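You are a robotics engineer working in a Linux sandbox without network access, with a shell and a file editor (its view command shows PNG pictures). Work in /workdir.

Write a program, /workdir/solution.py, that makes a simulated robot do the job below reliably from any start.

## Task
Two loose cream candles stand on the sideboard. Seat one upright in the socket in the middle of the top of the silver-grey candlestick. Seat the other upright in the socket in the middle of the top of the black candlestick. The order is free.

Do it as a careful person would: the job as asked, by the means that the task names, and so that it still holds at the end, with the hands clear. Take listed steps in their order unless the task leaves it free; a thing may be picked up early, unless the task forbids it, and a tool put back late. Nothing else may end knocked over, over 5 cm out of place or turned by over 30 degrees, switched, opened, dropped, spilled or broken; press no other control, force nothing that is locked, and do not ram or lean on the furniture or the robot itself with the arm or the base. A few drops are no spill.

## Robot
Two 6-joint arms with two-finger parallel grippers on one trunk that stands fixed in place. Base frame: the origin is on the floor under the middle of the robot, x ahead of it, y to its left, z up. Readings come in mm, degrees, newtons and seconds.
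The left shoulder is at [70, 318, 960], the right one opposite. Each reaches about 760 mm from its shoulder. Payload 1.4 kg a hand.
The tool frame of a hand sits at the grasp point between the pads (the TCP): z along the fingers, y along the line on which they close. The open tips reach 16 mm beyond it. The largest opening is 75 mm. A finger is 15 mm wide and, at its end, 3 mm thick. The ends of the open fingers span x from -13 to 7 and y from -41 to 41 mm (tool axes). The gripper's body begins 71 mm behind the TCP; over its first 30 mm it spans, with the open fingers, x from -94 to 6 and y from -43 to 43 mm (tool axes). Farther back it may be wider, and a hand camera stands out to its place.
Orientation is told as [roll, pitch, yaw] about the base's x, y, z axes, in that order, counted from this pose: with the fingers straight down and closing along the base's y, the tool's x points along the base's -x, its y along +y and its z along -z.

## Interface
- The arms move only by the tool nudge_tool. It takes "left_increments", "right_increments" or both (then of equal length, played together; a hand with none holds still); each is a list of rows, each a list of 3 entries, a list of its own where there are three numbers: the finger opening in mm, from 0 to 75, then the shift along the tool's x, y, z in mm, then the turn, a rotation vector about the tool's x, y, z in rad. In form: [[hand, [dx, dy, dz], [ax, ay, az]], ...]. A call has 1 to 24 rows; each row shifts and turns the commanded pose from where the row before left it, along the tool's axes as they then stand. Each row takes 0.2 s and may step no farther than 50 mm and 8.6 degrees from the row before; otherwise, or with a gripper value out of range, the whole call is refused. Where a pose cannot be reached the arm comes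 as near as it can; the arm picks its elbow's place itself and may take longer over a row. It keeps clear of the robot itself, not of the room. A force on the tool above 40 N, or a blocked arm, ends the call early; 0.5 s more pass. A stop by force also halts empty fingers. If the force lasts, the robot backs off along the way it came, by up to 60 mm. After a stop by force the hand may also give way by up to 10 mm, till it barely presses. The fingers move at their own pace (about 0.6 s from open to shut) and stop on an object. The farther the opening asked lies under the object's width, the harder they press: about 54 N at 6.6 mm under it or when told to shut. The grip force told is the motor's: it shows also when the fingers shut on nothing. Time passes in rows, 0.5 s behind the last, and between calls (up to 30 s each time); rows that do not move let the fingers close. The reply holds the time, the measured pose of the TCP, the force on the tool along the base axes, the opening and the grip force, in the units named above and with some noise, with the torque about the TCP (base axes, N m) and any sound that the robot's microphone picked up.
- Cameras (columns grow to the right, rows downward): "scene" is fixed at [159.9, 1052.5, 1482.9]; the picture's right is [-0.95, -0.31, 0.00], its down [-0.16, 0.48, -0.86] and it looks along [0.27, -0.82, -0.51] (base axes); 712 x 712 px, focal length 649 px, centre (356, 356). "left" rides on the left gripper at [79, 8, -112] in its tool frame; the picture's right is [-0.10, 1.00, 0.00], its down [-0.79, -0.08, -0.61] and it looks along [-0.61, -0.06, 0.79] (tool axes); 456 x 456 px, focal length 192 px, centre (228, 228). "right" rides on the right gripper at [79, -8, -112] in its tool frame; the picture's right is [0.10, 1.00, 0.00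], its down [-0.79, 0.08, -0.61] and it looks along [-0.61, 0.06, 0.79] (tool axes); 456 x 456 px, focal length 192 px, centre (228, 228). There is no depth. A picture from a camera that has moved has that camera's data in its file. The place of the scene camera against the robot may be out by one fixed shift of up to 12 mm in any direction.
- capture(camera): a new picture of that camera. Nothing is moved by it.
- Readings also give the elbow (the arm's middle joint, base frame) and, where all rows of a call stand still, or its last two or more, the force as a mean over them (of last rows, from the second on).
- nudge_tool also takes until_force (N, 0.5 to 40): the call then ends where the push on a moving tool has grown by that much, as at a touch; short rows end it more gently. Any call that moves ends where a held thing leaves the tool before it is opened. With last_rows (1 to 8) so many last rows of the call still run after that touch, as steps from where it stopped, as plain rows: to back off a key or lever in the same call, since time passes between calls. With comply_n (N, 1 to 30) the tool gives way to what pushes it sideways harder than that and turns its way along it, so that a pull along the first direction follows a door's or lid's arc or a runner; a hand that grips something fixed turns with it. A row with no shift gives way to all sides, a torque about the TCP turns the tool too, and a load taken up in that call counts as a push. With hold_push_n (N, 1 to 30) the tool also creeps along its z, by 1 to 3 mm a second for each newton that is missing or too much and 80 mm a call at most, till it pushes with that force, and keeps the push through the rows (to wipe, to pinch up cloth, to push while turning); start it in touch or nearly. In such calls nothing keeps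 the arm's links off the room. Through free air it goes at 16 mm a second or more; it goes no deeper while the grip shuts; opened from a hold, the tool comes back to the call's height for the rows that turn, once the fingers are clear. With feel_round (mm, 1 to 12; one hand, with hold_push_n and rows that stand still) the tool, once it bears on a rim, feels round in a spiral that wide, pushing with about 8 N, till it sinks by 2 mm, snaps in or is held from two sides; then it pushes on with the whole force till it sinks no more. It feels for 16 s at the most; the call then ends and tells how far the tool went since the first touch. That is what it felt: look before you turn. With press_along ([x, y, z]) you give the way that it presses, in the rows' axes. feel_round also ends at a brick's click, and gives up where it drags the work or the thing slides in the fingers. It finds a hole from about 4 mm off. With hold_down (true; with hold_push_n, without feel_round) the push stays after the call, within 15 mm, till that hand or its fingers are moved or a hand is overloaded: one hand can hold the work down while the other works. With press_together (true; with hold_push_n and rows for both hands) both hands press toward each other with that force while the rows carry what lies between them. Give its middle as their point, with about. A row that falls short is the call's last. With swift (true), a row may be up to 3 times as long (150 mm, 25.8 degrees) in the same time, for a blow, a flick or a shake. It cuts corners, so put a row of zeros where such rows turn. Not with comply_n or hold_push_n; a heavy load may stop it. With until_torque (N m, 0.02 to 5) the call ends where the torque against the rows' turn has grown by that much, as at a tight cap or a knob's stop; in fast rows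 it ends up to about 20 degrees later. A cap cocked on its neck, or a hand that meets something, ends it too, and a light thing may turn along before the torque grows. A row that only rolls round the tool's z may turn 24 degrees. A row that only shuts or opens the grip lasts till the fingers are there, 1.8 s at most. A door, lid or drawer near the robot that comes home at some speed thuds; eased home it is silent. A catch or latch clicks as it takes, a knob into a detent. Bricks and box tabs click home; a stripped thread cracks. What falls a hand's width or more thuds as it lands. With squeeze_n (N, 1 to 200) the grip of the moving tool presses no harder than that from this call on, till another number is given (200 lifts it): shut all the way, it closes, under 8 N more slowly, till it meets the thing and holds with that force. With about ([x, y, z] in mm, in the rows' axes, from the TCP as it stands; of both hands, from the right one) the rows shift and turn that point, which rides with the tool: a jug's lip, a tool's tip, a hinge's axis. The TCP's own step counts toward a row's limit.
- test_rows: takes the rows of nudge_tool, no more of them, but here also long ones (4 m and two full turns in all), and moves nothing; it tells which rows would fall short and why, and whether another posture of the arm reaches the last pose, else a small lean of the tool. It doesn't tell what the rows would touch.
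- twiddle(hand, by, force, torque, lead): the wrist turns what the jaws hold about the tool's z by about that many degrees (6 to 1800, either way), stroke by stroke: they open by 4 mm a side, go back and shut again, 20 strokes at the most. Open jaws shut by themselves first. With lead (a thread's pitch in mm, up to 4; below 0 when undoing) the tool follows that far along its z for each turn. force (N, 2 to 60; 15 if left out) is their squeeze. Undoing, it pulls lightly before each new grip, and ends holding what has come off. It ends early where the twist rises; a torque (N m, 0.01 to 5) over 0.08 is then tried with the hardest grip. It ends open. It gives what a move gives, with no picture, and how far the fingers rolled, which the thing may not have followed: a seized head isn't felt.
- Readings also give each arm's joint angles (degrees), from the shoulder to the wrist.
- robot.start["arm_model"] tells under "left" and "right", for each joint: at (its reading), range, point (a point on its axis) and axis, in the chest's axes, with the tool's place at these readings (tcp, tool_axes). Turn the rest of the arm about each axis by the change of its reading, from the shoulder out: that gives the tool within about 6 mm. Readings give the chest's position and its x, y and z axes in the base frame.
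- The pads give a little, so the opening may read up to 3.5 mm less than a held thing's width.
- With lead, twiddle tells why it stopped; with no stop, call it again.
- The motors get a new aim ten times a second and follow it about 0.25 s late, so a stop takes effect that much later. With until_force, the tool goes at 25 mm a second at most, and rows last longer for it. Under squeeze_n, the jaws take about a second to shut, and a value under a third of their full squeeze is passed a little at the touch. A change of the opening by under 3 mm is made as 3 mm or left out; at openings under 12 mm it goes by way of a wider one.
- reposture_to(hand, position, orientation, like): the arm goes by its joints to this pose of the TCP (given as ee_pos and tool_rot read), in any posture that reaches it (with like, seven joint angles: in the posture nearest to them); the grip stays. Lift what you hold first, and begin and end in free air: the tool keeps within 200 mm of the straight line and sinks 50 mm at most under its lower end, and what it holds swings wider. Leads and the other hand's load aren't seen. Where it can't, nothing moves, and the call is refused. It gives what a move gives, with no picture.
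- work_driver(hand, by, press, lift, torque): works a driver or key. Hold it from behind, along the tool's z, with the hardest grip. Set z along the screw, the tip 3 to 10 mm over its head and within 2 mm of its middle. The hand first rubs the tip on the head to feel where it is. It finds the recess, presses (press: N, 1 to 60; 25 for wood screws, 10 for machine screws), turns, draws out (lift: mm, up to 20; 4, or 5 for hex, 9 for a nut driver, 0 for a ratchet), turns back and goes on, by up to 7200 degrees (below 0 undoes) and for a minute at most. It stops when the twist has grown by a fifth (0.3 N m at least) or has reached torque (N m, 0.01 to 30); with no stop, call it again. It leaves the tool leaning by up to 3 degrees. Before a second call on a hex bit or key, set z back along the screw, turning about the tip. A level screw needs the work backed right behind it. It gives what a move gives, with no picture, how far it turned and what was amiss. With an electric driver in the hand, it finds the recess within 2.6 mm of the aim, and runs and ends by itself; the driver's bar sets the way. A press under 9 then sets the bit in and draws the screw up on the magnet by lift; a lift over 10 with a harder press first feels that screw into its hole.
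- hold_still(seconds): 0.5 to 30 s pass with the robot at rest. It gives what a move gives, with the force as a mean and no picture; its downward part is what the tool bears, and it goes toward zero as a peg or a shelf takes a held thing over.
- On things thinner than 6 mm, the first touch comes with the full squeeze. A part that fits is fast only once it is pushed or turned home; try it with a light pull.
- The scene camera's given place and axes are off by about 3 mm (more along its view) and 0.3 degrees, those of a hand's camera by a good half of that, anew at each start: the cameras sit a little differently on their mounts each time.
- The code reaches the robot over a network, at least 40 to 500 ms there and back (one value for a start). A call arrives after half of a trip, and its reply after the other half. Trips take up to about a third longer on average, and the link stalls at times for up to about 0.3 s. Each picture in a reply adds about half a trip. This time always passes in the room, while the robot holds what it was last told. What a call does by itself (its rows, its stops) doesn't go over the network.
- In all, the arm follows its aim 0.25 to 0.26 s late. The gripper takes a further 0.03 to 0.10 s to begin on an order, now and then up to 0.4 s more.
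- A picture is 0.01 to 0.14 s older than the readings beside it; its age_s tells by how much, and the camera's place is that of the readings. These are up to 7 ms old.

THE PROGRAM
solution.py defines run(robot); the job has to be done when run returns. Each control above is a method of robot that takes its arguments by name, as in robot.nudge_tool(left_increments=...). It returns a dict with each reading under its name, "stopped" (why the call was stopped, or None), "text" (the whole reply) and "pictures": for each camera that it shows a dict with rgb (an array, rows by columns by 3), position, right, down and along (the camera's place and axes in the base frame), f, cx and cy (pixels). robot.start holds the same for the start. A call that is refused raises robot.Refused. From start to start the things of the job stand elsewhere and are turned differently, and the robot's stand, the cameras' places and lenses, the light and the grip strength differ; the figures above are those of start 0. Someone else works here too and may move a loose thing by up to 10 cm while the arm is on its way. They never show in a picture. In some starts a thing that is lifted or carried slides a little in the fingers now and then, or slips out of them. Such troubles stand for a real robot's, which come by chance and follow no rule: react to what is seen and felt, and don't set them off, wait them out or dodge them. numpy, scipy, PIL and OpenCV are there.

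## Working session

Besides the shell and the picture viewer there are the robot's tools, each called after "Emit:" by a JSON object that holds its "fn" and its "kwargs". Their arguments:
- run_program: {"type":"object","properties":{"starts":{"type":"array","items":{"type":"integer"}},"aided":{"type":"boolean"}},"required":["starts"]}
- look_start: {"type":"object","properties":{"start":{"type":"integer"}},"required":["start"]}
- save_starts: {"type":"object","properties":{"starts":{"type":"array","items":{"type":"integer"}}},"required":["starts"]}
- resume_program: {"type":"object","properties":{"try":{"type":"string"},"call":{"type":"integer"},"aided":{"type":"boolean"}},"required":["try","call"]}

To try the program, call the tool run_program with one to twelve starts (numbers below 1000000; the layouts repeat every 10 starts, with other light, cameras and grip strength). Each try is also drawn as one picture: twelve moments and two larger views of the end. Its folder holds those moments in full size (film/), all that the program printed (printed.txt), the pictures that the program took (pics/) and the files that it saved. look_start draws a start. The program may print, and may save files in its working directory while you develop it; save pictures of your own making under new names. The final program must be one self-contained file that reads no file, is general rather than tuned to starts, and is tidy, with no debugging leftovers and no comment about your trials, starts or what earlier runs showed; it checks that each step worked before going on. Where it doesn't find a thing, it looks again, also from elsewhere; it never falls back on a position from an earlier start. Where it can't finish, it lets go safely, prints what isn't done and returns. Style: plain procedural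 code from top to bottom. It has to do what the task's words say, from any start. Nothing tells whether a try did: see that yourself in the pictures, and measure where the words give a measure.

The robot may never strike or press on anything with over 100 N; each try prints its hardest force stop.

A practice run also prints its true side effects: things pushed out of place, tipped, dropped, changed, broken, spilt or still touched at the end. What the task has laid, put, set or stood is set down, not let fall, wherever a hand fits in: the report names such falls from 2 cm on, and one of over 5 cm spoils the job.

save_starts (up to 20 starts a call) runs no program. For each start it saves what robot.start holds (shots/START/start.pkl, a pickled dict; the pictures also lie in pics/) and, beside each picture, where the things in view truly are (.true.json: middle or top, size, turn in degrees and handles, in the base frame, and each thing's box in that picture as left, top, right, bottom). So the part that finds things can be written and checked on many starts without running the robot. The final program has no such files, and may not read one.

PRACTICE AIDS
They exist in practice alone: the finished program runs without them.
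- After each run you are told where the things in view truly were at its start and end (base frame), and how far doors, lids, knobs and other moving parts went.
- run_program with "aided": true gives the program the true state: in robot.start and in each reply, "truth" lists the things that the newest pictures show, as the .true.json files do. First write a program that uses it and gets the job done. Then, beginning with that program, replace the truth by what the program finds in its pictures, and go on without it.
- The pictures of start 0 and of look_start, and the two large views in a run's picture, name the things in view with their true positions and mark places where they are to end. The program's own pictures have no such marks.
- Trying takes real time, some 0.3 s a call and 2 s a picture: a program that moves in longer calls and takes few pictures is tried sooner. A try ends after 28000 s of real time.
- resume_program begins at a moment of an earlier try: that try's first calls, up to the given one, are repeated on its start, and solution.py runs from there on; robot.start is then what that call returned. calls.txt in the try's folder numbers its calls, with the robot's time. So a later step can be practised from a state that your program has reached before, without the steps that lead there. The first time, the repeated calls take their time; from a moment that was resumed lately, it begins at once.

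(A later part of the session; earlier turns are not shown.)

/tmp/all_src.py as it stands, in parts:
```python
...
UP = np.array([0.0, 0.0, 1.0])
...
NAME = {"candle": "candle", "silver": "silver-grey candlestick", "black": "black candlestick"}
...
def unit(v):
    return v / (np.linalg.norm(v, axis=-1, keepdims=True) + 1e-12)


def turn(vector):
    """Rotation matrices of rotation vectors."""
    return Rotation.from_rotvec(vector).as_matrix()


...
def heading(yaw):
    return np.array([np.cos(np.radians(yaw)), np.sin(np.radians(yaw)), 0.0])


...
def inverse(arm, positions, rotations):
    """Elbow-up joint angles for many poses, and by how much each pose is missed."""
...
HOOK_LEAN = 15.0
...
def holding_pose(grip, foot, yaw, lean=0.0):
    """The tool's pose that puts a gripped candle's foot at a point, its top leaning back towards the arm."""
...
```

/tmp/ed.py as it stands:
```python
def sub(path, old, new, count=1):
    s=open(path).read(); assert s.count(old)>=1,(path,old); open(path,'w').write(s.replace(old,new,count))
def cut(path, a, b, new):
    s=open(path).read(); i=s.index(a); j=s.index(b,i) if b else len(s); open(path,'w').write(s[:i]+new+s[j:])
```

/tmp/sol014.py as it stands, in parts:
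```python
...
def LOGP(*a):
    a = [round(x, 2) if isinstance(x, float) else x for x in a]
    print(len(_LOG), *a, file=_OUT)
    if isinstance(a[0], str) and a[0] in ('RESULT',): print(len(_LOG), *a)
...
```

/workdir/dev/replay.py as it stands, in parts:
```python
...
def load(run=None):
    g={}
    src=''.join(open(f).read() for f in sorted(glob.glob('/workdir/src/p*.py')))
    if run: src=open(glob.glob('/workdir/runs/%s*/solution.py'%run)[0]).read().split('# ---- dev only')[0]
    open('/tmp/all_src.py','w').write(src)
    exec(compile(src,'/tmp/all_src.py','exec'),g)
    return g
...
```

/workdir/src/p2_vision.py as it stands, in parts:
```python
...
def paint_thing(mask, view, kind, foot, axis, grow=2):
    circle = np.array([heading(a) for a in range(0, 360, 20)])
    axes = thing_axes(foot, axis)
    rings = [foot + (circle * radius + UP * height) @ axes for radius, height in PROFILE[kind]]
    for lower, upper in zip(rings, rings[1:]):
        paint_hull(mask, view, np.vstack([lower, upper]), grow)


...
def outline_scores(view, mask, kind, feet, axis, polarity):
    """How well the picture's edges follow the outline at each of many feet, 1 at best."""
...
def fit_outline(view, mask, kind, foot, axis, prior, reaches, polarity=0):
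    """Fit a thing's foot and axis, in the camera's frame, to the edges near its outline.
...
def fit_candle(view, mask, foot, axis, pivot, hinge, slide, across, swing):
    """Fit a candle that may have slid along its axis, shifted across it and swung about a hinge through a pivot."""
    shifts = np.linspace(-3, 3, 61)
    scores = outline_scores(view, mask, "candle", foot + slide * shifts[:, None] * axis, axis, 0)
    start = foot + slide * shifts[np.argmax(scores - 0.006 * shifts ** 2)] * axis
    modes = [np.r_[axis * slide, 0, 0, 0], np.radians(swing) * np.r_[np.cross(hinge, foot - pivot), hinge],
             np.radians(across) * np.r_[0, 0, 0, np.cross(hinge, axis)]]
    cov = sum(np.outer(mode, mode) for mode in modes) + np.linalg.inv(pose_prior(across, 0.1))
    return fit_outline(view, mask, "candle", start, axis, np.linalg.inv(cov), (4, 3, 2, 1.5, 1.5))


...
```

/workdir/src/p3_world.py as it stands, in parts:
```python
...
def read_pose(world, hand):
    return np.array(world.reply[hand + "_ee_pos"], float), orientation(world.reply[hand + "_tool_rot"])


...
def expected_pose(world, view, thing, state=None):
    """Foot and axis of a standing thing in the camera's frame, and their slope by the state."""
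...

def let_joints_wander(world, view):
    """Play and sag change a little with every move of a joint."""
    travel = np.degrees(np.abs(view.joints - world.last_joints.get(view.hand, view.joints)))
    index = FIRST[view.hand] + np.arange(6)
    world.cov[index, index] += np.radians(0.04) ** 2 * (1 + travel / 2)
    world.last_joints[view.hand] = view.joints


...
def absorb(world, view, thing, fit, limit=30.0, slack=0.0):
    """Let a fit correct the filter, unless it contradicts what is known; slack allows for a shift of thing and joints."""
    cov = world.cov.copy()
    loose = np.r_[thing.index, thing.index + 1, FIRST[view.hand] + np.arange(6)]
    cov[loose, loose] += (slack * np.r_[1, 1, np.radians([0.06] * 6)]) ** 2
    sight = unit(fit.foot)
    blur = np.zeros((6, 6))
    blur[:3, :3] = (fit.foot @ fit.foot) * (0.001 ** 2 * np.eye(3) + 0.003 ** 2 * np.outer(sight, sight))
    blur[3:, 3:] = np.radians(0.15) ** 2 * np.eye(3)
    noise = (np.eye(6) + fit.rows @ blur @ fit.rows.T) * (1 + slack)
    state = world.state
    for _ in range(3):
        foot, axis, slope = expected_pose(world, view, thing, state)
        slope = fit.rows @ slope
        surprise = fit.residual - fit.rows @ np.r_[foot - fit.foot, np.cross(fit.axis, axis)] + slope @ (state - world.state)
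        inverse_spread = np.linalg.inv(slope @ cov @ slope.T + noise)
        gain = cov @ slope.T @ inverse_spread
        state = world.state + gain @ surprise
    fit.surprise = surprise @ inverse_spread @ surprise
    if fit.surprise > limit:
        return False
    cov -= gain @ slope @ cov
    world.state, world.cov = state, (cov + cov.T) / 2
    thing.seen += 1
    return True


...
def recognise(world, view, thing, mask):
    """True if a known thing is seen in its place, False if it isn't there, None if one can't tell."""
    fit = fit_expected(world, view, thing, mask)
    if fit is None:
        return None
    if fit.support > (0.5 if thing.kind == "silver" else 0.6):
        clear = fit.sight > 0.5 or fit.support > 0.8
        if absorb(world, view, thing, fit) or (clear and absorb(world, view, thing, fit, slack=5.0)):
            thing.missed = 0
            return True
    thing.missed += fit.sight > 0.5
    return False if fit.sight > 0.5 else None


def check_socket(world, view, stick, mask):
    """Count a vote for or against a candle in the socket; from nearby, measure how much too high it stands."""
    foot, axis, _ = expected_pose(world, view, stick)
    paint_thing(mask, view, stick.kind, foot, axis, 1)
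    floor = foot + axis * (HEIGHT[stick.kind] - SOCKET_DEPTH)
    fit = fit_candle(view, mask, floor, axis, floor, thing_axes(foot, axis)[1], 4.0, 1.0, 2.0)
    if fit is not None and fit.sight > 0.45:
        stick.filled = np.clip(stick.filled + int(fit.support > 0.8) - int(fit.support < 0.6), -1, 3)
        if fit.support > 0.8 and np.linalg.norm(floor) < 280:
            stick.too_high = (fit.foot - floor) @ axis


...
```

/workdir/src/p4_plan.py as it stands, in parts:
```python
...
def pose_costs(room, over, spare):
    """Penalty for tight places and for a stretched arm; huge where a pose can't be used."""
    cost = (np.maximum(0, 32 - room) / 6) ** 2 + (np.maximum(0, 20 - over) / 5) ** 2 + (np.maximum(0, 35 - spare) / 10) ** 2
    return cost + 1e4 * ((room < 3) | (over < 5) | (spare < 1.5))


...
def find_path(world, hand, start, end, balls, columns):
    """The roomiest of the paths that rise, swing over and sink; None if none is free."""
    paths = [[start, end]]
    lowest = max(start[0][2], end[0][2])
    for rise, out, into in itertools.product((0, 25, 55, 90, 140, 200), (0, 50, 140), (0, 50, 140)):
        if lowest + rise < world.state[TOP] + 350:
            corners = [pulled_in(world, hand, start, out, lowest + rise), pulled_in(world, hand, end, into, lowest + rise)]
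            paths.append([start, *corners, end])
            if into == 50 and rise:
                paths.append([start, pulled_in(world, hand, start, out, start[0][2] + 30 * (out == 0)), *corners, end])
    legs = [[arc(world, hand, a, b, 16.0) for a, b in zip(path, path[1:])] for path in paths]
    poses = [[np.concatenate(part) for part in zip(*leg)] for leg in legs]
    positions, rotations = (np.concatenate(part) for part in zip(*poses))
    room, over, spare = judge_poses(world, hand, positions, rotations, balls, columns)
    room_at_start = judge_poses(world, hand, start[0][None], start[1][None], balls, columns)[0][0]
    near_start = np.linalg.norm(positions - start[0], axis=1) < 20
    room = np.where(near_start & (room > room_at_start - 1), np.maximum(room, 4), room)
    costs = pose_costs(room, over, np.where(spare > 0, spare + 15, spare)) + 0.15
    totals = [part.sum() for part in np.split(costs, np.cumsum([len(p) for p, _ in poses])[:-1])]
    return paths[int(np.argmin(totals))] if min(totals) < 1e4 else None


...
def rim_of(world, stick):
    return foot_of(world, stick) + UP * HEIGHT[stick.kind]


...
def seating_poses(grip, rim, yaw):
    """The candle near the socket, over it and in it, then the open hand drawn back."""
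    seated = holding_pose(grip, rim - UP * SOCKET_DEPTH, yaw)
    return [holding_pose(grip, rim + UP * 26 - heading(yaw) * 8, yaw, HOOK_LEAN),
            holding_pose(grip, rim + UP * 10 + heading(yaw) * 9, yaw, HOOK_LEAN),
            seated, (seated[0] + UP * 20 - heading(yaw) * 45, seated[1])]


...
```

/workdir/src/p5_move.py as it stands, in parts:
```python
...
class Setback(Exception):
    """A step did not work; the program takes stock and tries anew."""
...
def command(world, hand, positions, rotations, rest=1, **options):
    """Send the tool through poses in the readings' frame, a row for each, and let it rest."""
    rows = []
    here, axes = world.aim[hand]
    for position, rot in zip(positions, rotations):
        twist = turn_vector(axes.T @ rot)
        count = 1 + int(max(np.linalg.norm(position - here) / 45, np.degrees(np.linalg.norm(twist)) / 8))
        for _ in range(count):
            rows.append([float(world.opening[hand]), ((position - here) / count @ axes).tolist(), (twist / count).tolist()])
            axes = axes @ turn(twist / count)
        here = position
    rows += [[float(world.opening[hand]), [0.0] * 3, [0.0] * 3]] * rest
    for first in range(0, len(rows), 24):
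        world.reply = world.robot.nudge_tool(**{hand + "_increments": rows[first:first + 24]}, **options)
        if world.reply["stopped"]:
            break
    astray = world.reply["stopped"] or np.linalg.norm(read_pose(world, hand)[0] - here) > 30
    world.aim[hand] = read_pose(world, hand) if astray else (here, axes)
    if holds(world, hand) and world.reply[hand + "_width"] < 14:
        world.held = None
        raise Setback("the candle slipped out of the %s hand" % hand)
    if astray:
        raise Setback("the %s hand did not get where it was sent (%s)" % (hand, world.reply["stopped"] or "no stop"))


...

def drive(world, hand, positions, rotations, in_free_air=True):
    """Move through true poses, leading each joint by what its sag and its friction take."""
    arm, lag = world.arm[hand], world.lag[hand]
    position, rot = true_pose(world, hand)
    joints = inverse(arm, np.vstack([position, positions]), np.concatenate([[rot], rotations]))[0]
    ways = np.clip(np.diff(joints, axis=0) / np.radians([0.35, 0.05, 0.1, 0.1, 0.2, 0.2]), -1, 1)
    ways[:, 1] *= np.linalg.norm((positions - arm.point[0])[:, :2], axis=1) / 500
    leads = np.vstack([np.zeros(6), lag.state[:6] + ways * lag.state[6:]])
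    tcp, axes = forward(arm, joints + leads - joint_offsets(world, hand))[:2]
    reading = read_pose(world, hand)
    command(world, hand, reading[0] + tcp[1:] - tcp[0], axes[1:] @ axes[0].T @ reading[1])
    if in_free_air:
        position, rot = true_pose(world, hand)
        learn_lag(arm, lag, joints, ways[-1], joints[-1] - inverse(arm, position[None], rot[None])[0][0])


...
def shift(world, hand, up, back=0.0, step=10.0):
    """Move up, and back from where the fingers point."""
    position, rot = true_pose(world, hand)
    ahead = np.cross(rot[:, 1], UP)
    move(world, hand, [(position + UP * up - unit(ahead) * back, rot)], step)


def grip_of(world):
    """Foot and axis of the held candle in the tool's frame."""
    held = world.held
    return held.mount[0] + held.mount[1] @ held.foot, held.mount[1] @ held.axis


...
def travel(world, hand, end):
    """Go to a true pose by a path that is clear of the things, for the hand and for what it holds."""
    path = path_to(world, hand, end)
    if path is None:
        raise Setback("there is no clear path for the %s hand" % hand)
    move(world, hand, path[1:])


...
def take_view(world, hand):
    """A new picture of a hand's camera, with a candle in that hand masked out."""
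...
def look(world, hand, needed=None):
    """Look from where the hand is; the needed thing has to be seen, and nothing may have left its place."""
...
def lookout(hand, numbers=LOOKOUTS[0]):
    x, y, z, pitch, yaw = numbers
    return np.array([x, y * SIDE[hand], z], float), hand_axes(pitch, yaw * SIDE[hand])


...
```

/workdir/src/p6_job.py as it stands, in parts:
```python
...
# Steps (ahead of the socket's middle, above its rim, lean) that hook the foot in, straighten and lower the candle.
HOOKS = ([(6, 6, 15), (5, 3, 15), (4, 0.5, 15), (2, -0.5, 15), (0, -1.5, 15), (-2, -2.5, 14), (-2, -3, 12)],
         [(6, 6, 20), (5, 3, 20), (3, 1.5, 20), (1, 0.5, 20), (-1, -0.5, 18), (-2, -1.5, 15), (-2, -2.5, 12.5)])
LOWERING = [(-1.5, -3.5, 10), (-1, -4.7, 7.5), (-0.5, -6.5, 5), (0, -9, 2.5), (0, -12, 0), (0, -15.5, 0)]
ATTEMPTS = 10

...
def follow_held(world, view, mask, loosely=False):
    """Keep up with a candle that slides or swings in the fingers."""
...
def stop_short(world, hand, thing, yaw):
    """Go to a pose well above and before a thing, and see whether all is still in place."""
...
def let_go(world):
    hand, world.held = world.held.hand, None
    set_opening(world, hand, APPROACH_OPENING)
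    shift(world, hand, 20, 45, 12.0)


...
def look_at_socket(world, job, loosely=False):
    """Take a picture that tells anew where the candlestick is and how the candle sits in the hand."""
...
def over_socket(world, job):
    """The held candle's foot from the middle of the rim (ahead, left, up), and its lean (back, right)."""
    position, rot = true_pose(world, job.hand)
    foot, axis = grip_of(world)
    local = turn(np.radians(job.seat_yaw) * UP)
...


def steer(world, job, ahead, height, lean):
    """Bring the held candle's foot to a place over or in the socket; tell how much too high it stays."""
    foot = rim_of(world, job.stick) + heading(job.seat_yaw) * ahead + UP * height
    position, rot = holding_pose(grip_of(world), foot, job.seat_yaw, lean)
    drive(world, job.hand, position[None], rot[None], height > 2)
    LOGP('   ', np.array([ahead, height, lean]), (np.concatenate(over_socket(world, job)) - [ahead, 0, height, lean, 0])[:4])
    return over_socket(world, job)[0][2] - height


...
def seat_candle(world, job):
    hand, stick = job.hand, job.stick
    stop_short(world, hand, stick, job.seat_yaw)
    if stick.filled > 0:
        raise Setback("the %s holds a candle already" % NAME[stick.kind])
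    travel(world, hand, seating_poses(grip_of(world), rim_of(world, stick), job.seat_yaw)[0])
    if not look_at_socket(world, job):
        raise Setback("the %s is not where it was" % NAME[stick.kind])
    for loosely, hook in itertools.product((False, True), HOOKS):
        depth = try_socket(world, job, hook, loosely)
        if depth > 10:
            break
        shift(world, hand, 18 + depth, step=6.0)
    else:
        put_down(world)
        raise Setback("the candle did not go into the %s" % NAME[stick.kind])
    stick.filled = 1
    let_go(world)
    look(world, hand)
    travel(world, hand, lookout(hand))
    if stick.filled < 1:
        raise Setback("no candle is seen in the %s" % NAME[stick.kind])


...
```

```bash
cd /workdir; export OMP_NUM_THREADS=1 OPENBLAS_NUM_THREADS=1; python3 - <<'E'
exec(open('/tmp/ed.py').read())
p='/workdir/src/p2_vision.py'
cut(p,'''    shifts = np.linspace(-3, 3, 61)''','''    modes = [''','''    grid = np.mgrid[-3:3.01:0.1, -3:3.01:0.25].reshape(2, -1).T
    starts = []
    for share in (0, -1, 1, -2, 2) if swing > 3 else (0,):
        spin = turn(share * np.radians(swing) * hinge)
        feet = pivot + spin @ (foot - pivot) + grid @ [slide * spin @ axis, across * hinge]
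        scores = outline_scores(view, mask, "candle", feet, spin @ axis, 0) - 0.006 * (grid ** 2).sum(1) - 0.03 * share ** 2
        starts.append((scores.max(), feet[scores.argmax()], spin @ axis))
    _, foot, axis = max(starts, key=lambda start: start[0])
''')
sub(p,'return fit_outline(view, mask, "candle", start, axis,','return fit_outline(view, mask, "candle", foot, axis,')
p='/workdir/src/p3_world.py'
sub(p,'''    cov[loose, loose] += (slack * np.r_[1, 1, np.radians([0.06] * 6)]) ** 2''','''    cov[loose, loose] += np.r_[slack, slack, np.radians([0.3 * (slack > 0)] * 6)] ** 2''')
sub(p,"* (1 + slack)","* (6 if slack else 1)")
sub(p,'''        if absorb(world, view, thing, fit) or (clear and absorb(world, view, thing, fit, slack=5.0)):''',
'''        if any(absorb(world, view, thing, fit, *leeway) for leeway in [(30, 0), (12, 5), (20, 30)][:3 if clear else 1]):''')
sub(p,'''def let_joints_wander(world, view):''','''def let_joints_wander(world, view, least=0.04):''')
sub(p,"np.radians(0.04) ** 2 * (1 + travel / 2)","np.radians(least) ** 2 + np.radians(0.04) ** 2 * travel / 2")
p='/workdir/src/p4_plan.py'
sub(p,"(spare < 1.5)","(spare < 15)")
sub(p,"np.maximum(0, 35 - spare) / 10","np.maximum(0, 35 - spare) / 10")
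sub(p,"np.where(spare > 0, spare + 15, spare)","np.where(spare > 0, spare + 10, spare)")
p='/workdir/src/p5_move.py'
sub(p,'''    astray = world.reply["stopped"] or np.linalg.norm(read_pose(world, hand)[0] - here) > 30
    world.aim[hand] = read_pose(world, hand) if astray else (here, axes)
''','''    world.aim[hand] = read_pose(world, hand) if world.reply["stopped"] else (here, axes)
''')
sub(p,'''    if astray:''','''    if world.reply["stopped"] or np.linalg.norm(read_pose(world, hand)[0] - here) > 30:''')
sub(p,'''def drive(''','''def joints_within_reach(arm, positions, rotations):
    """Joint angles for many poses; one that would stretch the arm out is drawn in towards its base."""
    for _ in range(20):
        joints, miss = inverse(arm, positions, rotations)
        far = (miss > 0.5) | (joints[:, 2] < np.radians(26))
        if not far.any():
            return joints
        positions = positions - 3 * far[:, None] * unit((positions - arm.point[0]) * [1, 1, 0])
    raise Setback("a pose is out of the arm's reach")


def drive(''')
sub(p,'''    joints = inverse(arm, np.vstack([position, positions]), np.concatenate([[rot], rotations]))[0]
''','''    joints = np.vstack([inverse(arm, position[None], rot[None])[0], joints_within_reach(arm, positions, rotations)])
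''')
p='/workdir/src/p6_job.py'
sub(p,'''    let_joints_wander(world, view)
    seen =''','''    let_joints_wander(world, view, 0.1)
    seen =''')
sub(p,'''def steer(world, job, ahead, height, lean):''','''def steer(world, job, ahead, height, lean, aside=0.0):''')
sub(p,"heading(job.seat_yaw) * ahead + UP * height","heading(job.seat_yaw) * ahead + heading(job.seat_yaw + 90) * aside + UP * height")
E
cat > dev/e10.py <<'E'
NEW=[(-3.5,-5.5,11.5),(-3,-7,9),(-2,-9,6),(-1,-11.5,3),(0,-14,0),(0,-17,0)]
STRAT={
 'P':(15,[(6,6,15),(5,3,15),(4,1,15),(1.5,0,15),(-1.5,-1,15),(-4,-2,15),(-4,-4,13.5)]+NEW),
 'Q':(15,[(6,6,15),(5.5,3.5,15),'L',(5,2,15),(4,.7,15),'L',(1.5,0,15),(-1.5,-1,15),(-4,-2,15),(-4,-4,13.5)]+NEW),
 'D':(15,[(6,6,15),(5,3,15),(4,1,15),(2.5,0,15,1.5),(2,-.5,15,-1.5),(1,-1,15,1.5),(0,-1.5,15,-1.5),(-2,-2,15,1),(-4,-2.5,15,-1),(-4,-4,13.5)]+NEW),
 'G':(25,[(7,7,25),(6,4,25),(5,2,25),(2.5,1,25),(-.5,0,25),(-3.5,-1,24),(-4,-2,20),(-4,-3,17),(-4,-4,14)]+NEW),
}
def attempt(world,job,name):
    lean0,path=STRAT[name]
    for ahead,height in (8,23),(8,16),(7,10):
        steer(world,job,ahead,height,lean0)
        if height==10: look_at_socket(world,job)
    for s in path:
        if s=='L': look_at_socket(world,job); continue
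        if steer(world,job,*s)>9 and s[1]<0: break
    return -over_socket(world,job)[0][2]
def seat_candle(world,job):
    hand,stick=job.hand,job.stick
    stop_short(world,hand,stick,job.seat_yaw)
    travel(world,hand,seating_poses(grip_of(world),rim_of(world,stick),job.seat_yaw)[0])
    look_at_socket(world,job)
    hard=np.linalg.norm(grip_of(world)[0])>55
    order=list(STRAT)*(4 if hard else 1); k=int(world.robot.start['left_ee_pos'][0]*10)%len(STRAT); order=order[k:]+order[:k]
    res=''
    for n,name in enumerate(order*2):
        LOGP('TRY',name)
        depth=attempt(world,job,name)
        if n<len(order): LOGP('RES',name,stick.kind,depth>8,over_socket(world,job)[0]); res+=name+'-+'[int(depth>8)]
        if n>=len(order)-1 and depth>10: break
        if depth<=8: take_view(world,hand)
        shift(world,hand,8+depth,step=6.)
    print(stick.kind,res)
    stick.filled=1
    let_go(world)
    look(world,hand)
    travel(world,hand,lookout(hand))
E
python3 dev/t_sv.py; sh dev/mk2.sh dev/e10.py
```

```text
010_start46 err 6.28 ex 3.18 z 1.83 n 4 lack [] slack 2 miss 0 new 4 sur 5.02 sup 0.93 low 0 t 3.46
014_start71 err 9.65 ex 9.61 z 5.53 n 4 lack [] slack 3 miss 0 new 4 sur 6.4 sup 0.9 low 2 t 3.34
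31 {'err': 10.02, 'ex': 8.02, 'z': 4.09, 'slack': 0.29, 'miss': 0.0, 'new': 4.0, 'sur': 4.91, 'sup': 0.94, 'low': 0.52, 't': 3.33}
offset mean [-0.01  0.11 -0.02  1.11  0.37 -0.72] sd [1.01 0.31 0.47 1.86 1.79 2.5 ] max [2.22 0.75 1.07 4.3  3.61 5.23]
```

Emit:
{"fn": "run_program", "kwargs": {"starts": [88,98,68,87], "aided": true}}

```text
start 88: the program ran to its end; ended at 459 s after 450 calls; force stops 0; side effects: none; picture: runs/017_start88/film.png
truly, at the start (base frame, mm): candle middle [360.0, 42.0, 917.0], turned 174.0 degrees; candlestick middle [706.0, 200.0, 948.0], turned 62.0 degrees; candle middle [453.0, -223.0, 917.0], turned 27.0 degrees; candlestick middle [535.0, -106.0, 973.0], turned 95.0 degrees; potted orchid middle [561.0, -468.0, 1053.0], turned -90.0 degrees; sideboard top drawer middle [513.0, -250.0, 651.0], slid to 0.0 (shut 0.0, open 300.0)
truly, at the end (base frame, mm): candle middle [704.0, 201.0, 1038.0], turned -163.0 degrees; candlestick middle [703.0, 201.0, 948.0], turned 62.0 degrees; candle middle [535.0, -106.0, 1088.0], turned 43.0 degrees; candlestick middle [535.0, -106.0, 973.0], turned 95.0 degrees; potted orchid middle [561.0, -468.0, 1053.0], turned -90.0 degrees
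truly, parts that move: sideboard top drawer slides from 0 (shut) to 300 (open) mm: 0 at the start, 0 to 0 on the way, 0 at the end
silver G+P+Q+D+G+P+Q+D+G-P+Q+D+G-P+Q+D+
black G+P+Q+D+

start 98: the program ran to its end; ended at 437 s after 440 calls; force stops 0; side effects: none; picture: runs/017_start98/film.png
truly, at the start (base frame, mm): candle middle [360.0, 42.0, 917.0], turned 174.0 degrees; candlestick middle [706.0, 200.0, 948.0], turned 62.0 degrees; candle middle [453.0, -223.0, 917.0], turned 27.0 degrees; candlestick middle [535.0, -106.0, 973.0], turned 95.0 degrees; potted orchid middle [561.0, -468.0, 1053.0], turned -90.0 degrees; sideboard top drawer middle [513.0, -250.0, 651.0], slid to 0.0 (shut 0.0, open 300.0)
truly, at the end (base frame, mm): candle middle [704.0, 201.0, 1038.0], turned -161.0 degrees; candlestick middle [703.0, 201.0, 948.0], turned 61.0 degrees; candle middle [535.0, -105.0, 1088.0], turned 47.0 degrees; candlestick middle [535.0, -106.0, 973.0], turned 95.0 degrees; potted orchid middle [561.0, -468.0, 1053.0], turned -90.0 degrees
truly, parts that move: sideboard top drawer slides from 0 (shut) to 300 (open) mm: 0 at the start, 0 to 0 on the way, 0 at the end
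silver Q-D+G-P+Q+D+G-P+Q+D-G-P+Q+D+G-P+
black Q+D+G+P+

start 68: the program ran to its end; ended at 651 s after 450 calls; force stops 0; side effects: none; picture: runs/017_start68/film.png
truly, at the start (base frame, mm): candle middle [360.0, 42.0, 917.0], turned 174.0 degrees; candlestick middle [706.0, 200.0, 948.0], turned 62.0 degrees; candle middle [453.0, -223.0, 917.0], turned 27.0 degrees; candlestick middle [535.0, -106.0, 973.0], turned 95.0 degrees; potted orchid middle [561.0, -468.0, 1053.0], turned -90.0 degrees; sideboard top drawer middle [513.0, -250.0, 651.0], slid to 0.0 (shut 0.0, open 300.0)
truly, at the end (base frame, mm): candle middle [701.0, 202.0, 1038.0], turned -166.0 degrees; candlestick middle [702.0, 202.0, 948.0], turned 62.0 degrees; candle middle [535.0, -106.0, 1088.0], turned 43.0 degrees; candlestick middle [535.0, -106.0, 973.0], turned 95.0 degrees; potted orchid middle [561.0, -468.0, 1053.0], turned -90.0 degrees
truly, parts that move: sideboard top drawer slides from 0 (shut) to 300 (open) mm: 0 at the start, 0 to 0 on the way, 0 at the end
silver G-P+Q-D+G-P+Q+D+G+P+Q+D+G+P+Q+D+
black G+P+Q+D+

start 87: the program ran to its end; ended at 548 s after 469 calls; force stops 0; side effects: none; picture: runs/017_start87/film.png
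truly, at the start (base frame, mm): candle middle [619.0, 291.0, 917.0], turned -53.0 degrees; candlestick middle [664.0, 382.0, 948.0], turned -39.0 degrees; candle middle [549.0, 28.0, 917.0], turned 89.0 degrees; candlestick middle [635.0, -39.0, 973.0], turned -72.0 degrees; potted orchid middle [611.0, -333.0, 1053.0], turned -90.0 degrees; sideboard top drawer middle [563.0, -300.0, 651.0], slid to 0.0 (shut 0.0, open 300.0)
truly, at the end (base frame, mm): candle middle [663.0, 382.0, 1038.0], turned -47.0 degrees; candlestick middle [663.0, 382.0, 948.0], turned -39.0 degrees; candle middle [634.0, -37.0, 1088.0], turned 88.0 degrees; candlestick middle [633.0, -37.0, 973.0], turned -69.0 degrees; potted orchid middle [611.0, -333.0, 1053.0], turned -90.0 degrees
truly, parts that move: sideboard top drawer slides from 0 (shut) to 300 (open) mm: 0 at the start, 0 to 0 on the way, 0 at the end
silver P+Q+D+G+
black P+Q+D+G+P+Q+D+G-P+Q+D+G-P+Q+D+G-
```

```bash
cd /workdir; export OMP_NUM_THREADS=1 OPENBLAS_NUM_THREADS=1; python3 - <<'E'
exec(open('/tmp/ed.py').read())
p='/workdir/src/p2_vision.py'
sub(p,"grid = np.mgrid[-3:3.01:0.1, -3:3.01:0.25].reshape(2, -1).T","grid = np.mgrid[-3:3.01:0.1, -3:3.01:0.2].reshape(2, -1).T")
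sub(p,"grid @ [slide * spin @ axis, across * hinge]","grid @ [slide * spin @ axis, max(across, 1) * hinge]")
p='/workdir/src/p3_world.py'
sub(p,'''        stick.filled = np.clip(''','''        LOGP('socket', stick.kind, int(stick.filled), fit.support, fit.sight, np.linalg.norm(floor))
        stick.filled = np.clip(''')
p='/workdir/src/p6_job.py'
cut(p,'''HOOKS = (''','''ATTEMPTS''','''HOOK = [(6, 6, 15), (5, 3, 15), (4, 1, 15), (1.5, 0, 15), (-1.5, -1, 15), (-4, -2, 15), (-4, -4, 13.5),
        (-3.5, -5.5, 11.5), (-3, -7, 9), (-2, -9, 6), (-1, -11.5, 3), (0, -14, 0), (0, -17, 0)]
# How far to the left each try at a socket aims, and whether the candle's lean in the hand is measured afresh for it.
SOCKET_TRIES = [(0, False), (0, False), (0, False), (0, True), (1, False), (-1, False), (0, True), (0, False)]
''')
cut(p,'''def steer(''','''def seat_candle''','''def steer(world, job, aside, ahead, height, lean):
    """Bring the held candle's foot to a place over or in the socket; tell how much too high it stays."""
    foot = rim_of(world, job.stick) + turn(np.radians(job.seat_yaw) * UP) @ [ahead, aside, height]
    position, rot = holding_pose(grip_of(world), foot, job.seat_yaw, lean)
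    drive(world, job.hand, position[None], rot[None], height > 2)
    LOGP('   ', np.array([ahead, height, lean]), (np.concatenate(over_socket(world, job)) - [ahead, 0, height, lean, 0])[:4])
    return over_socket(world, job)[0][2] - height


def try_socket(world, job, aside, loosely):
    """One try at bringing the candle into the socket; tell how deep it is in."""
    for ahead, height in (8, 23), (8, 16), (7, 10):
        steer(world, job, aside, ahead, height, HOOK_LEAN)
        if height < 20 and not look_at_socket(world, job, loosely and height == 16):
            raise Setback("the %s is not where it was" % NAME[job.stick.kind])
    for ahead, height, lean in HOOK:
        if steer(world, job, aside, ahead, height, lean) > 9 and height < 0:
            break
    view = take_view(world, job.hand)
    mask = view.hand_mask.copy()
    paint_thing(mask, view, job.stick.kind, *expected_pose(world, view, job.stick)[:2])
    follow_held(world, view, mask)
    LOGP('RESULT', job.stick.kind, over_socket(world, job)[0])
    return -over_socket(world, job)[0][2]


''')
sub(p,'''    for loosely, hook in itertools.product((False, True), HOOKS):
        depth = try_socket(world, job, hook, loosely)''','''    for aside, loosely in SOCKET_TRIES:
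        depth = try_socket(world, job, aside, loosely)''')
sub(p,"18 + depth, step=6.0","8 + max(depth, 0), step=6.0")
E
sh dev/mk2.sh
```

```text
(no output)
```

Emit:
{"fn": "run_program", "kwargs": {"starts": [100,101,102,103,104,105,106,107,108,109]}}

```text
start 100: the program ran to its end; ended at 151 s after 116 calls; force stops 0; side effects: none; picture: runs/018_start100/film.png
truly, at the start (base frame, mm): candle middle [441.0, 383.0, 917.0], turned -172.0 degrees; candlestick middle [561.0, 437.0, 948.0], turned -1.0 degrees; candle middle [559.0, 186.0, 917.0], turned -32.0 degrees; candlestick middle [452.0, 77.0, 973.0], turned 82.0 degrees; potted orchid middle [561.0, -270.0, 1053.0], turned -90.0 degrees; sideboard top drawer middle [513.0, -250.0, 651.0], slid to 0.0 (shut 0.0, open 300.0); round ornament middle [550.0, 700.0, 965.0], turned -90.0 degrees
truly, at the end (base frame, mm): candle middle [561.0, 437.0, 1038.0], turned -170.0 degrees; candlestick middle [561.0, 437.0, 948.0], turned -1.0 degrees; candle middle [452.0, 76.0, 1088.0], turned -48.0 degrees; candlestick middle [452.0, 77.0, 973.0], turned 82.0 degrees; potted orchid middle [561.0, -270.0, 1053.0], turned -90.0 degrees
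truly, parts that move: sideboard top drawer slides from 0 (shut) to 300 (open) mm: 0 at the start, 0 to 0 on the way, 0 at the end
57 RESULT silver [ -4.6   1.6 -13.3]
91 RESULT black [ 5.1 -0.9  1.1]
111 RESULT black [ -3.5   0.  -15.4]

start 101: the program ran to its end; ended at 141 s after 96 calls; force stops 0; side effects: none; picture: runs/018_start101/film.png
truly, at the start (base frame, mm): candle middle [500.0, 86.0, 917.0], turned -108.0 degrees; candlestick middle [399.0, 141.0, 948.0], turned 63.0 degrees; candle middle [405.0, 18.0, 917.0], turned 63.0 degrees; candlestick middle [566.0, -164.0, 973.0], turned -140.0 degrees; potted orchid middle [462.0, -426.0, 1053.0], turned -90.0 degrees; sideboard top drawer middle [513.0, -250.0, 651.0], slid to 0.0 (shut 0.0, open 300.0); candlestick middle [520.0, -650.0, 938.0], turned -90.0 degrees; candle middle [520.0, -650.0, 1017.0], turned -90.0 degrees
truly, at the end (base frame, mm): candle middle [399.0, 140.0, 1038.0], turned -101.0 degrees; candlestick middle [399.0, 141.0, 948.0], turned 63.0 degrees; candle middle [567.0, -164.0, 1088.0], turned 36.0 degrees; candlestick middle [566.0, -164.0, 973.0], turned -140.0 degrees; potted orchid middle [462.0, -426.0, 1053.0], turned -90.0 degrees; candle middle [520.0, -650.0, 1017.0], turned -90.0 degrees
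truly, parts that move: sideboard top drawer slides from 0 (shut) to 300 (open) mm: 0 at the start, 0 to 0 on the way, 0 at the end
54 RESULT black [ -0.8   1.1 -14.8]
91 RESULT silver [  0.8   1.  -15.8]

start 102: the program ran to its end; ended at 138 s after 100 calls; force stops 0; side effects: none; picture: runs/018_start102/film.png
truly, at the start (base frame, mm): candle middle [443.0, 335.0, 917.0], turned 113.0 degrees; candlestick middle [552.0, 185.0, 948.0], turned -166.0 degrees; candle middle [458.0, 177.0, 917.0], turned -99.0 degrees; candlestick middle [455.0, 79.0, 973.0], turned 100.0 degrees; potted orchid middle [561.0, -295.0, 1053.0], turned -90.0 degrees; sideboard top drawer middle [513.0, -200.0, 651.0], slid to 0.0 (shut 0.0, open 300.0); candlestick middle [520.0, -600.0, 938.0], turned -90.0 degrees
truly, at the end (base frame, mm): candle middle [552.0, 185.0, 1038.0], turned 99.0 degrees; candlestick middle [552.0, 185.0, 948.0], turned -166.0 degrees; candle middle [456.0, 79.0, 1088.0], turned -110.0 degrees; candlestick middle [455.0, 79.0, 973.0], turned 100.0 degrees; potted orchid middle [561.0, -295.0, 1053.0], turned -90.0 degrees
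truly, parts that move: sideboard top drawer slides from 0 (shut) to 300 (open) mm: 0 at the start, 0 to 0 on the way, 0 at the end
58 RESULT silver [  1.6  -3.  -15. ]
95 RESULT black [  1.5  -0.6 -15.1]

start 103: the program ran to its end; ended at 115 s after 98 calls; force stops 0; side effects: none; picture: runs/018_start103/film.png
truly, at the start (base frame, mm): candle middle [425.0, 211.0, 917.0], turned 6.0 degrees; candlestick middle [498.0, 293.0, 948.0], turned 96.0 degrees; candle middle [391.0, -33.0, 917.0], turned -146.0 degrees; candlestick middle [490.0, -46.0, 973.0], turned 139.0 degrees; potted orchid middle [463.0, -426.0, 1053.0], turned -90.0 degrees; sideboard top drawer middle [513.0, -250.0, 651.0], slid to 0.0 (shut 0.0, open 300.0)
truly, at the end (base frame, mm): candle middle [497.0, 293.0, 1038.0], turned 20.0 degrees; candlestick middle [498.0, 293.0, 948.0], turned 96.0 degrees; candle middle [491.0, -46.0, 1088.0], turned -155.0 degrees; candlestick middle [490.0, -46.0, 973.0], turned 139.0 degrees; potted orchid middle [463.0, -426.0, 1053.0], turned -90.0 degrees
truly, parts that move: sideboard top drawer slides from 0 (shut) to 300 (open) mm: 0 at the start, 0 to 0 on the way, 0 at the end
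54 RESULT silver [  6.4  -2.4 -13.2]
93 RESULT black [ -0.9   0.6 -15.1]

start 104: the program ran to its end; ended at 157 s after 115 calls; force stops 0; side effects: none; picture: runs/018_start104/film.png
truly, at the start (base frame, mm): candle middle [448.0, 78.0, 917.0], turned -63.0 degrees; candlestick middle [468.0, 217.0, 948.0], turned 30.0 degrees; candle middle [442.0, 133.0, 917.0], turned -33.0 degrees; candlestick middle [437.0, -78.0, 973.0], turned 116.0 degrees; potted orchid middle [561.0, -348.0, 1053.0], turned -90.0 degrees; sideboard top drawer middle [513.0, -300.0, 651.0], slid to 0.0 (shut 0.0, open 300.0); round ornament middle [550.0, 650.0, 965.0], turned -90.0 degrees
truly, at the end (base frame, mm): candle middle [467.0, 217.0, 1038.0], turned -51.0 degrees; candlestick middle [468.0, 217.0, 948.0], turned 30.0 degrees; candle middle [437.0, -78.0, 1088.0], turned -81.0 degrees; candlestick middle [437.0, -78.0, 973.0], turned 116.0 degrees; potted orchid middle [561.0, -348.0, 1053.0], turned -90.0 degrees
truly, parts that move: sideboard top drawer slides from 0 (shut) to 300 (open) mm: 0 at the start, 0 to 0 on the way, 0 at the end
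51 RESULT black [2.8 0.5 0.7]
71 RESULT black [  4.4   2.6 -13.7]
110 RESULT silver [  0.1  -0.6 -15.5]

start 105: the program ran to its end; ended at 0 s after 0 calls; force stops 0; side effects: none; picture: runs/018_start105/film.png
truly, at the start (base frame, mm): candle middle [414.0, 108.0, 917.0], turned -14.0 degrees; candlestick middle [617.0, 29.0, 948.0], turned 177.0 degrees; candle middle [355.0, -163.0, 917.0], turned 145.0 degrees; candlestick middle [536.0, -126.0, 973.0], turned -124.0 degrees; potted orchid middle [511.0, -514.0, 1053.0], turned -90.0 degrees; candle middle [470.0, -700.0, 1017.0], turned -90.0 degrees; candlestick middle [470.0, -700.0, 938.0], turned -90.0 degrees; round ornament middle [500.0, 650.0, 965.0], turned -90.0 degrees
truly, at the end (base frame, mm): candle middle [414.0, 108.0, 917.0], turned -14.0 degrees; candlestick middle [617.0, 29.0, 948.0], turned 177.0 degrees; candle middle [355.0, -163.0, 917.0], turned 145.0 degrees; candlestick middle [536.0, -126.0, 973.0], turned -124.0 degrees; potted orchid middle [511.0, -514.0, 1053.0], turned -90.0 degrees; candle middle [470.0, -700.0, 1017.0], turned -90.0 degrees; candlestick middle [470.0, -700.0, 938.0], turned -90.0 degrees; round ornament middle [500.0, 650.0, 965.0], turned -90.0 degrees
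Setback: a pose is out of the arm's reach
Setback: a pose is out of the arm's reach
Setback: a pose is out of the arm's reach
Setback: a pose is out of the arm's reach
Setback: a pose is out of the arm's reach
Setback: a pose is out of the arm's reach
Setback: a pose is out of the arm's reach
Setback: a pose is out of the arm's reach
Setback: a pose is out of the arm's reach
Setback: a pose is out of the arm's reach
Setback: a pose is out of the arm's reach
Setback: a pose is out of the arm's reach
Setback: a pose is out of the arm's reach
Not done: no candle is seated in the silver-grey candlestick.
Not done: no candle is seated in the black candlestick.

start 106: the program ran to its end; ended at 120 s after 98 calls; force stops 0; side effects: none; picture: runs/018_start106/film.png
truly, at the start (base frame, mm): candle middle [420.0, 189.0, 917.0], turned 64.0 degrees; candlestick middle [512.0, 270.0, 948.0], turned -47.0 degrees; candle middle [484.0, 52.0, 917.0], turned 137.0 degrees; candlestick middle [519.0, -62.0, 973.0], turned 138.0 degrees; potted orchid middle [561.0, -363.0, 1053.0], turned -90.0 degrees; sideboard top drawer middle [513.0, -250.0, 651.0], slid to 0.0 (shut 0.0, open 300.0); candlestick middle [520.0, -650.0, 938.0], turned -90.0 degrees; candle middle [520.0, -650.0, 1017.0], turned -90.0 degrees
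truly, at the end (base frame, mm): candle middle [512.0, 270.0, 1038.0], turned 77.0 degrees; candlestick middle [512.0, 270.0, 948.0], turned -47.0 degrees; candle middle [519.0, -62.0, 1088.0], turned 125.0 degrees; candlestick middle [519.0, -62.0, 973.0], turned 138.0 degrees; potted orchid middle [561.0, -363.0, 1053.0], turned -90.0 degrees; candle middle [520.0, -650.0, 1017.0], turned -90.0 degrees
truly, parts that move: sideboard top drawer slides from 0 (shut) to 300 (open) mm: 0 at the start, 0 to 0 on the way, 0 at the end
56 RESULT silver [  1.   -1.9 -14.8]
93 RESULT black [  0.4   3.5 -15.3]

start 107: the program ran to its end; ended at 155 s after 104 calls; force stops 0; side effects: none; picture: runs/018_start107/film.png
truly, at the start (base frame, mm): candle middle [619.0, 291.0, 917.0], turned -53.0 degrees; candlestick middle [664.0, 382.0, 948.0], turned -39.0 degrees; candle middle [549.0, 28.0, 917.0], turned 89.0 degrees; candlestick middle [635.0, -39.0, 973.0], turned -72.0 degrees; potted orchid middle [611.0, -333.0, 1053.0], turned -90.0 degrees; sideboard top drawer middle [563.0, -300.0, 651.0], slid to 0.0 (shut 0.0, open 300.0)
truly, at the end (base frame, mm): candle middle [664.0, 382.0, 1038.0], turned -45.0 degrees; candlestick middle [664.0, 382.0, 948.0], turned -39.0 degrees; candle middle [635.0, -39.0, 1088.0], turned 81.0 degrees; candlestick middle [635.0, -39.0, 973.0], turned -72.0 degrees; potted orchid middle [611.0, -333.0, 1053.0], turned -90.0 degrees
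truly, parts that move: sideboard top drawer slides from 0 (shut) to 300 (open) mm: 0 at the start, 0 to 0 on the way, 0 at the end
60 RESULT silver [  1.5  -0.1 -15.1]
99 RESULT black [  0.8  -0.  -14.3]

start 108: the program ran to its end; ended at 125 s after 98 calls; force stops 0; side effects: none; picture: runs/018_start108/film.png
truly, at the start (base frame, mm): candle middle [360.0, 42.0, 917.0], turned 174.0 degrees; candlestick middle [706.0, 200.0, 948.0], turned 62.0 degrees; candle middle [453.0, -223.0, 917.0], turned 27.0 degrees; candlestick middle [535.0, -106.0, 973.0], turned 95.0 degrees; potted orchid middle [561.0, -468.0, 1053.0], turned -90.0 degrees; sideboard top drawer middle [513.0, -250.0, 651.0], slid to 0.0 (shut 0.0, open 300.0)
truly, at the end (base frame, mm): candle middle [706.0, 200.0, 1038.0], turned -155.0 degrees; candlestick middle [706.0, 200.0, 948.0], turned 62.0 degrees; candle middle [535.0, -106.0, 1088.0], turned 39.0 degrees; candlestick middle [535.0, -106.0, 973.0], turned 95.0 degrees; potted orchid middle [561.0, -468.0, 1053.0], turned -90.0 degrees
truly, parts that move: sideboard top drawer slides from 0 (shut) to 300 (open) mm: 0 at the start, 0 to 0 on the way, 0 at the end
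54 RESULT silver [  1.6   0.3 -15.4]
93 RESULT black [  0.5  -0.9 -12.5]

start 109: the program ran to its end; ended at 118 s after 96 calls; force stops 0; side effects: none; picture: runs/018_start109/film.png
truly, at the start (base frame, mm): candle middle [504.0, 58.0, 917.0], turned 168.0 degrees; candlestick middle [533.0, 288.0, 948.0], turned -42.0 degrees; candle middle [464.0, -31.0, 917.0], turned -161.0 degrees; candlestick middle [545.0, -40.0, 973.0], turned 45.0 degrees; potted orchid middle [513.0, -426.0, 1053.0], turned -90.0 degrees; sideboard top drawer middle [513.0, -250.0, 651.0], slid to 0.0 (shut 0.0, open 300.0)
truly, at the end (base frame, mm): candle middle [534.0, 288.0, 1038.0], turned -162.0 degrees; candlestick middle [533.0, 288.0, 948.0], turned -42.0 degrees; candle middle [546.0, -40.0, 1088.0], turned -159.0 degrees; candlestick middle [545.0, -40.0, 973.0], turned 45.0 degrees; potted orchid middle [513.0, -426.0, 1053.0], turned -90.0 degrees
truly, parts that move: sideboard top drawer slides from 0 (shut) to 300 (open) mm: 0 at the start, 0 to 0 on the way, 0 at the end
54 RESULT silver [  2.1  -3.3 -14.9]
91 RESULT black [  0.3   2.3 -15.2]
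```

```bash
cd /workdir; export OMP_NUM_THREADS=1; cat > /tmp/t16.py <<'E'
import sys; sys.path.insert(0,'/workdir/dev')
from replay import *
g=load(); g['LOGP']=lambda *a:None
import glob
starts=[(f.split('/')[-2],pickle.load(open(f,'rb'))) for f in sorted(glob.glob('/workdir/shots/*/start.pkl'))][:10]
starts.append(('105',pickle.load(open('/workdir/runs/018_start105/log.pkl','rb'))[0][2]))
for name,st in starts:
    class R: start=st
    w=g['new_world'](R)
    for h in ('left','right'):
        def drive(world,hand,P,Rr,free=True):
            j,miss=g['inverse'](world.arm[hand],P,Rr); k=miss.argmax()
            print(name,hand,np.array(st[h+'_ee_pos']),np.array(st[h+'_joint angles'])[[0,1,3,4,5,6]],'maxmiss %.1f at %d/%d'%(miss.max(),k,len(P)),P[k],np.degrees(j[k]))
        g['drive']=drive
        g['leave_start'](w,h)
print(np.degrees(w.arm['left'].limits).T)
E
python3 /tmp/t16.py
```

```text
0 left [188.5 623.6 887.5] [-61.7  23.3  97.8  58.6  90.6 -61.6] maxmiss 0.0 at 6/41 [124.6 462.7 897.5] [-55.8 -14.4 136.2  57.9  90.6 -55.7]
0 right [ 306.6 -300.1  884.4] [ -0.2   7.9 118.4  53.5  89.7  -0.2] maxmiss 0.0 at 15/16 [ 290. -290. 1140.] [ -5.9 -31.2  98.6  66.5  74.6 -14.3]
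1 left [307.2 298.7 884.7] [  0.1   7.9 118.3  53.5  89.6  -0.2] maxmiss 0.0 at 15/16 [ 290.  290. 1140.] [ -5.9 -31.2  98.6  66.5  74.6 -14.3]
1 right [ 306.9 -300.1  884.4] [  0.2   7.9 118.4  53.4  90.2  -0.6] maxmiss 0.0 at 15/16 [ 290. -290. 1140.] [ -5.9 -31.2  98.6  66.5  74.6 -14.3]
10 left [188.5 623.9 887. ] [-61.7  23.3  97.9  58.4  90.6 -61.6] maxmiss 0.0 at 6/41 [124.5 462.7 897. ] [-55.8 -14.4 136.3  57.8  90.6 -55.7]
10 right [ 306.8 -299.7  884.2] [ -0.2   8.  118.3  53.4  89.6  -0.2] maxmiss 0.0 at 15/16 [ 290. -290. 1140.] [ -5.9 -31.1  98.5  66.6  74.6 -14.3]
11 left [307.1 302.5 885.8] [ -0.3   7.8 118.2  53.6  90.4  -0.2] maxmiss 0.0 at 15/16 [ 290.  290. 1140.] [ -5.9 -31.2  98.6  66.5  74.6 -14.3]
11 right [ 305.7 -299.5  884.8] [ -0.2   7.9 118.3  53.7  89.7   0.3] maxmiss 0.0 at 15/16 [ 290. -290. 1140.] [ -5.9 -31.1  98.6  66.5  74.6 -14.3]
12 left [223.  610.3 891.7] [-56.1  24.2  95.4  59.9  90.6 -55.8] maxmiss 0.0 at 7/40 [141.4 455.  901.7] [-50.6 -13.8 134.8  58.6  90.6 -50.3]
12 right [ 305.1 -300.5  884. ] [ -0.3   8.  118.4  53.7  89.7  -0.2] maxmiss 0.0 at 15/16 [ 290. -290. 1140.] [ -5.9 -31.2  98.6  66.5  74.6 -14.4]
13 left [305.5 298.  885.3] [  0.3   7.9 118.2  53.9  89.6  -0.3] maxmiss 0.0 at 15/16 [ 290.  290. 1140.] [ -5.9 -31.2  98.6  66.5  74.6 -14.3]
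13 right [ 306.6 -300.5  884.4] [ -0.3   7.9 118.4  53.4  89.7  -0.2] maxmiss 0.0 at 15/16 [ 290. -290. 1140.] [ -5.9 -31.2  98.6  66.5  74.6 -14.4]
14 left [305.2 302.1 887.7] [ -0.4   7.7 117.8  54.6  90.   -0.3] maxmiss 0.0 at 15/16 [ 290.  290. 1140.] [ -5.8 -31.2  98.6  66.5  74.7 -14.3]
14 right [ 306.5 -301.7  884.3] [ -0.2   8.  118.3  53.4  90.2  -0.2] maxmiss 0.0 at 15/16 [ 290. -290. 1140.] [ -5.9 -31.2  98.6  66.5  74.6 -14.3]
15 left [ 306.2  302.5 1033. ] [-0.3  4.9 87.4 87.6 90.3 -0.2] maxmiss 25.2 at 2/14 [ 235.2  301.8 1043. ] [-0.2 -9.9 98.9 86.3 90.3 -0.1]
15 right [ 238.3 -461.  1034.4] [-36.1   1.3  90.7  87.6  89.7 -35.9] maxmiss 28.3 at 2/28 [ 189.9 -417.2 1044.4] [-34.3 -12.  100.1  86.3  89.7 -34.1]
16 left [306.1 297.6 885.6] [  0.3   7.8 118.2  53.8  89.6  -0.2] maxmiss 0.0 at 15/16 [ 290.  290. 1140.] [ -6.  -31.2  98.6  66.5  74.6 -14.4]
16 right [ 306.8 -300.6  884.3] [ -0.3   7.9 118.3  53.5  89.7  -0.4] maxmiss 0.0 at 15/16 [ 290. -290. 1140.] [ -5.8 -31.2  98.6  66.5  74.7 -14.3]
17 left [306.5 299.7 885.1] [  0.3   7.9 118.3  53.6  90.3  -0.3] maxmiss 0.0 at 15/16 [ 290.  290. 1140.] [ -5.9 -31.2  98.6  66.5  74.6 -14.3]
17 right [ 308.3 -298.9  885. ] [  0.1   7.8 118.2  53.3  89.7  -0.2] maxmiss 0.0 at 15/16 [ 290. -290. 1140.] [ -5.9 -31.2  98.6  66.5  74.6 -14.4]
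105 left [ 306.   302.4 1032.7] [-0.3  4.9 87.4 87.6 90.3 -0.2] maxmiss 24.6 at 2/14 [ 234.9  301.7 1042.7] [-0.2 -9.9 99.1 86.3 90.3 -0.1]
105 right [ 236.9 -463.3 1034.5] [-36.2   1.3  90.8  87.5  90.6 -36. ] maxmiss 27.9 at 2/28 [ 188.5 -418.7 1044.5] [-34.1 -12.  100.3  86.3  90.6 -33.9]
[[-148.  -88.    2.  -88.    2. -118.]
 [ 173.  118.  175.   88.  178.  118.]]
```

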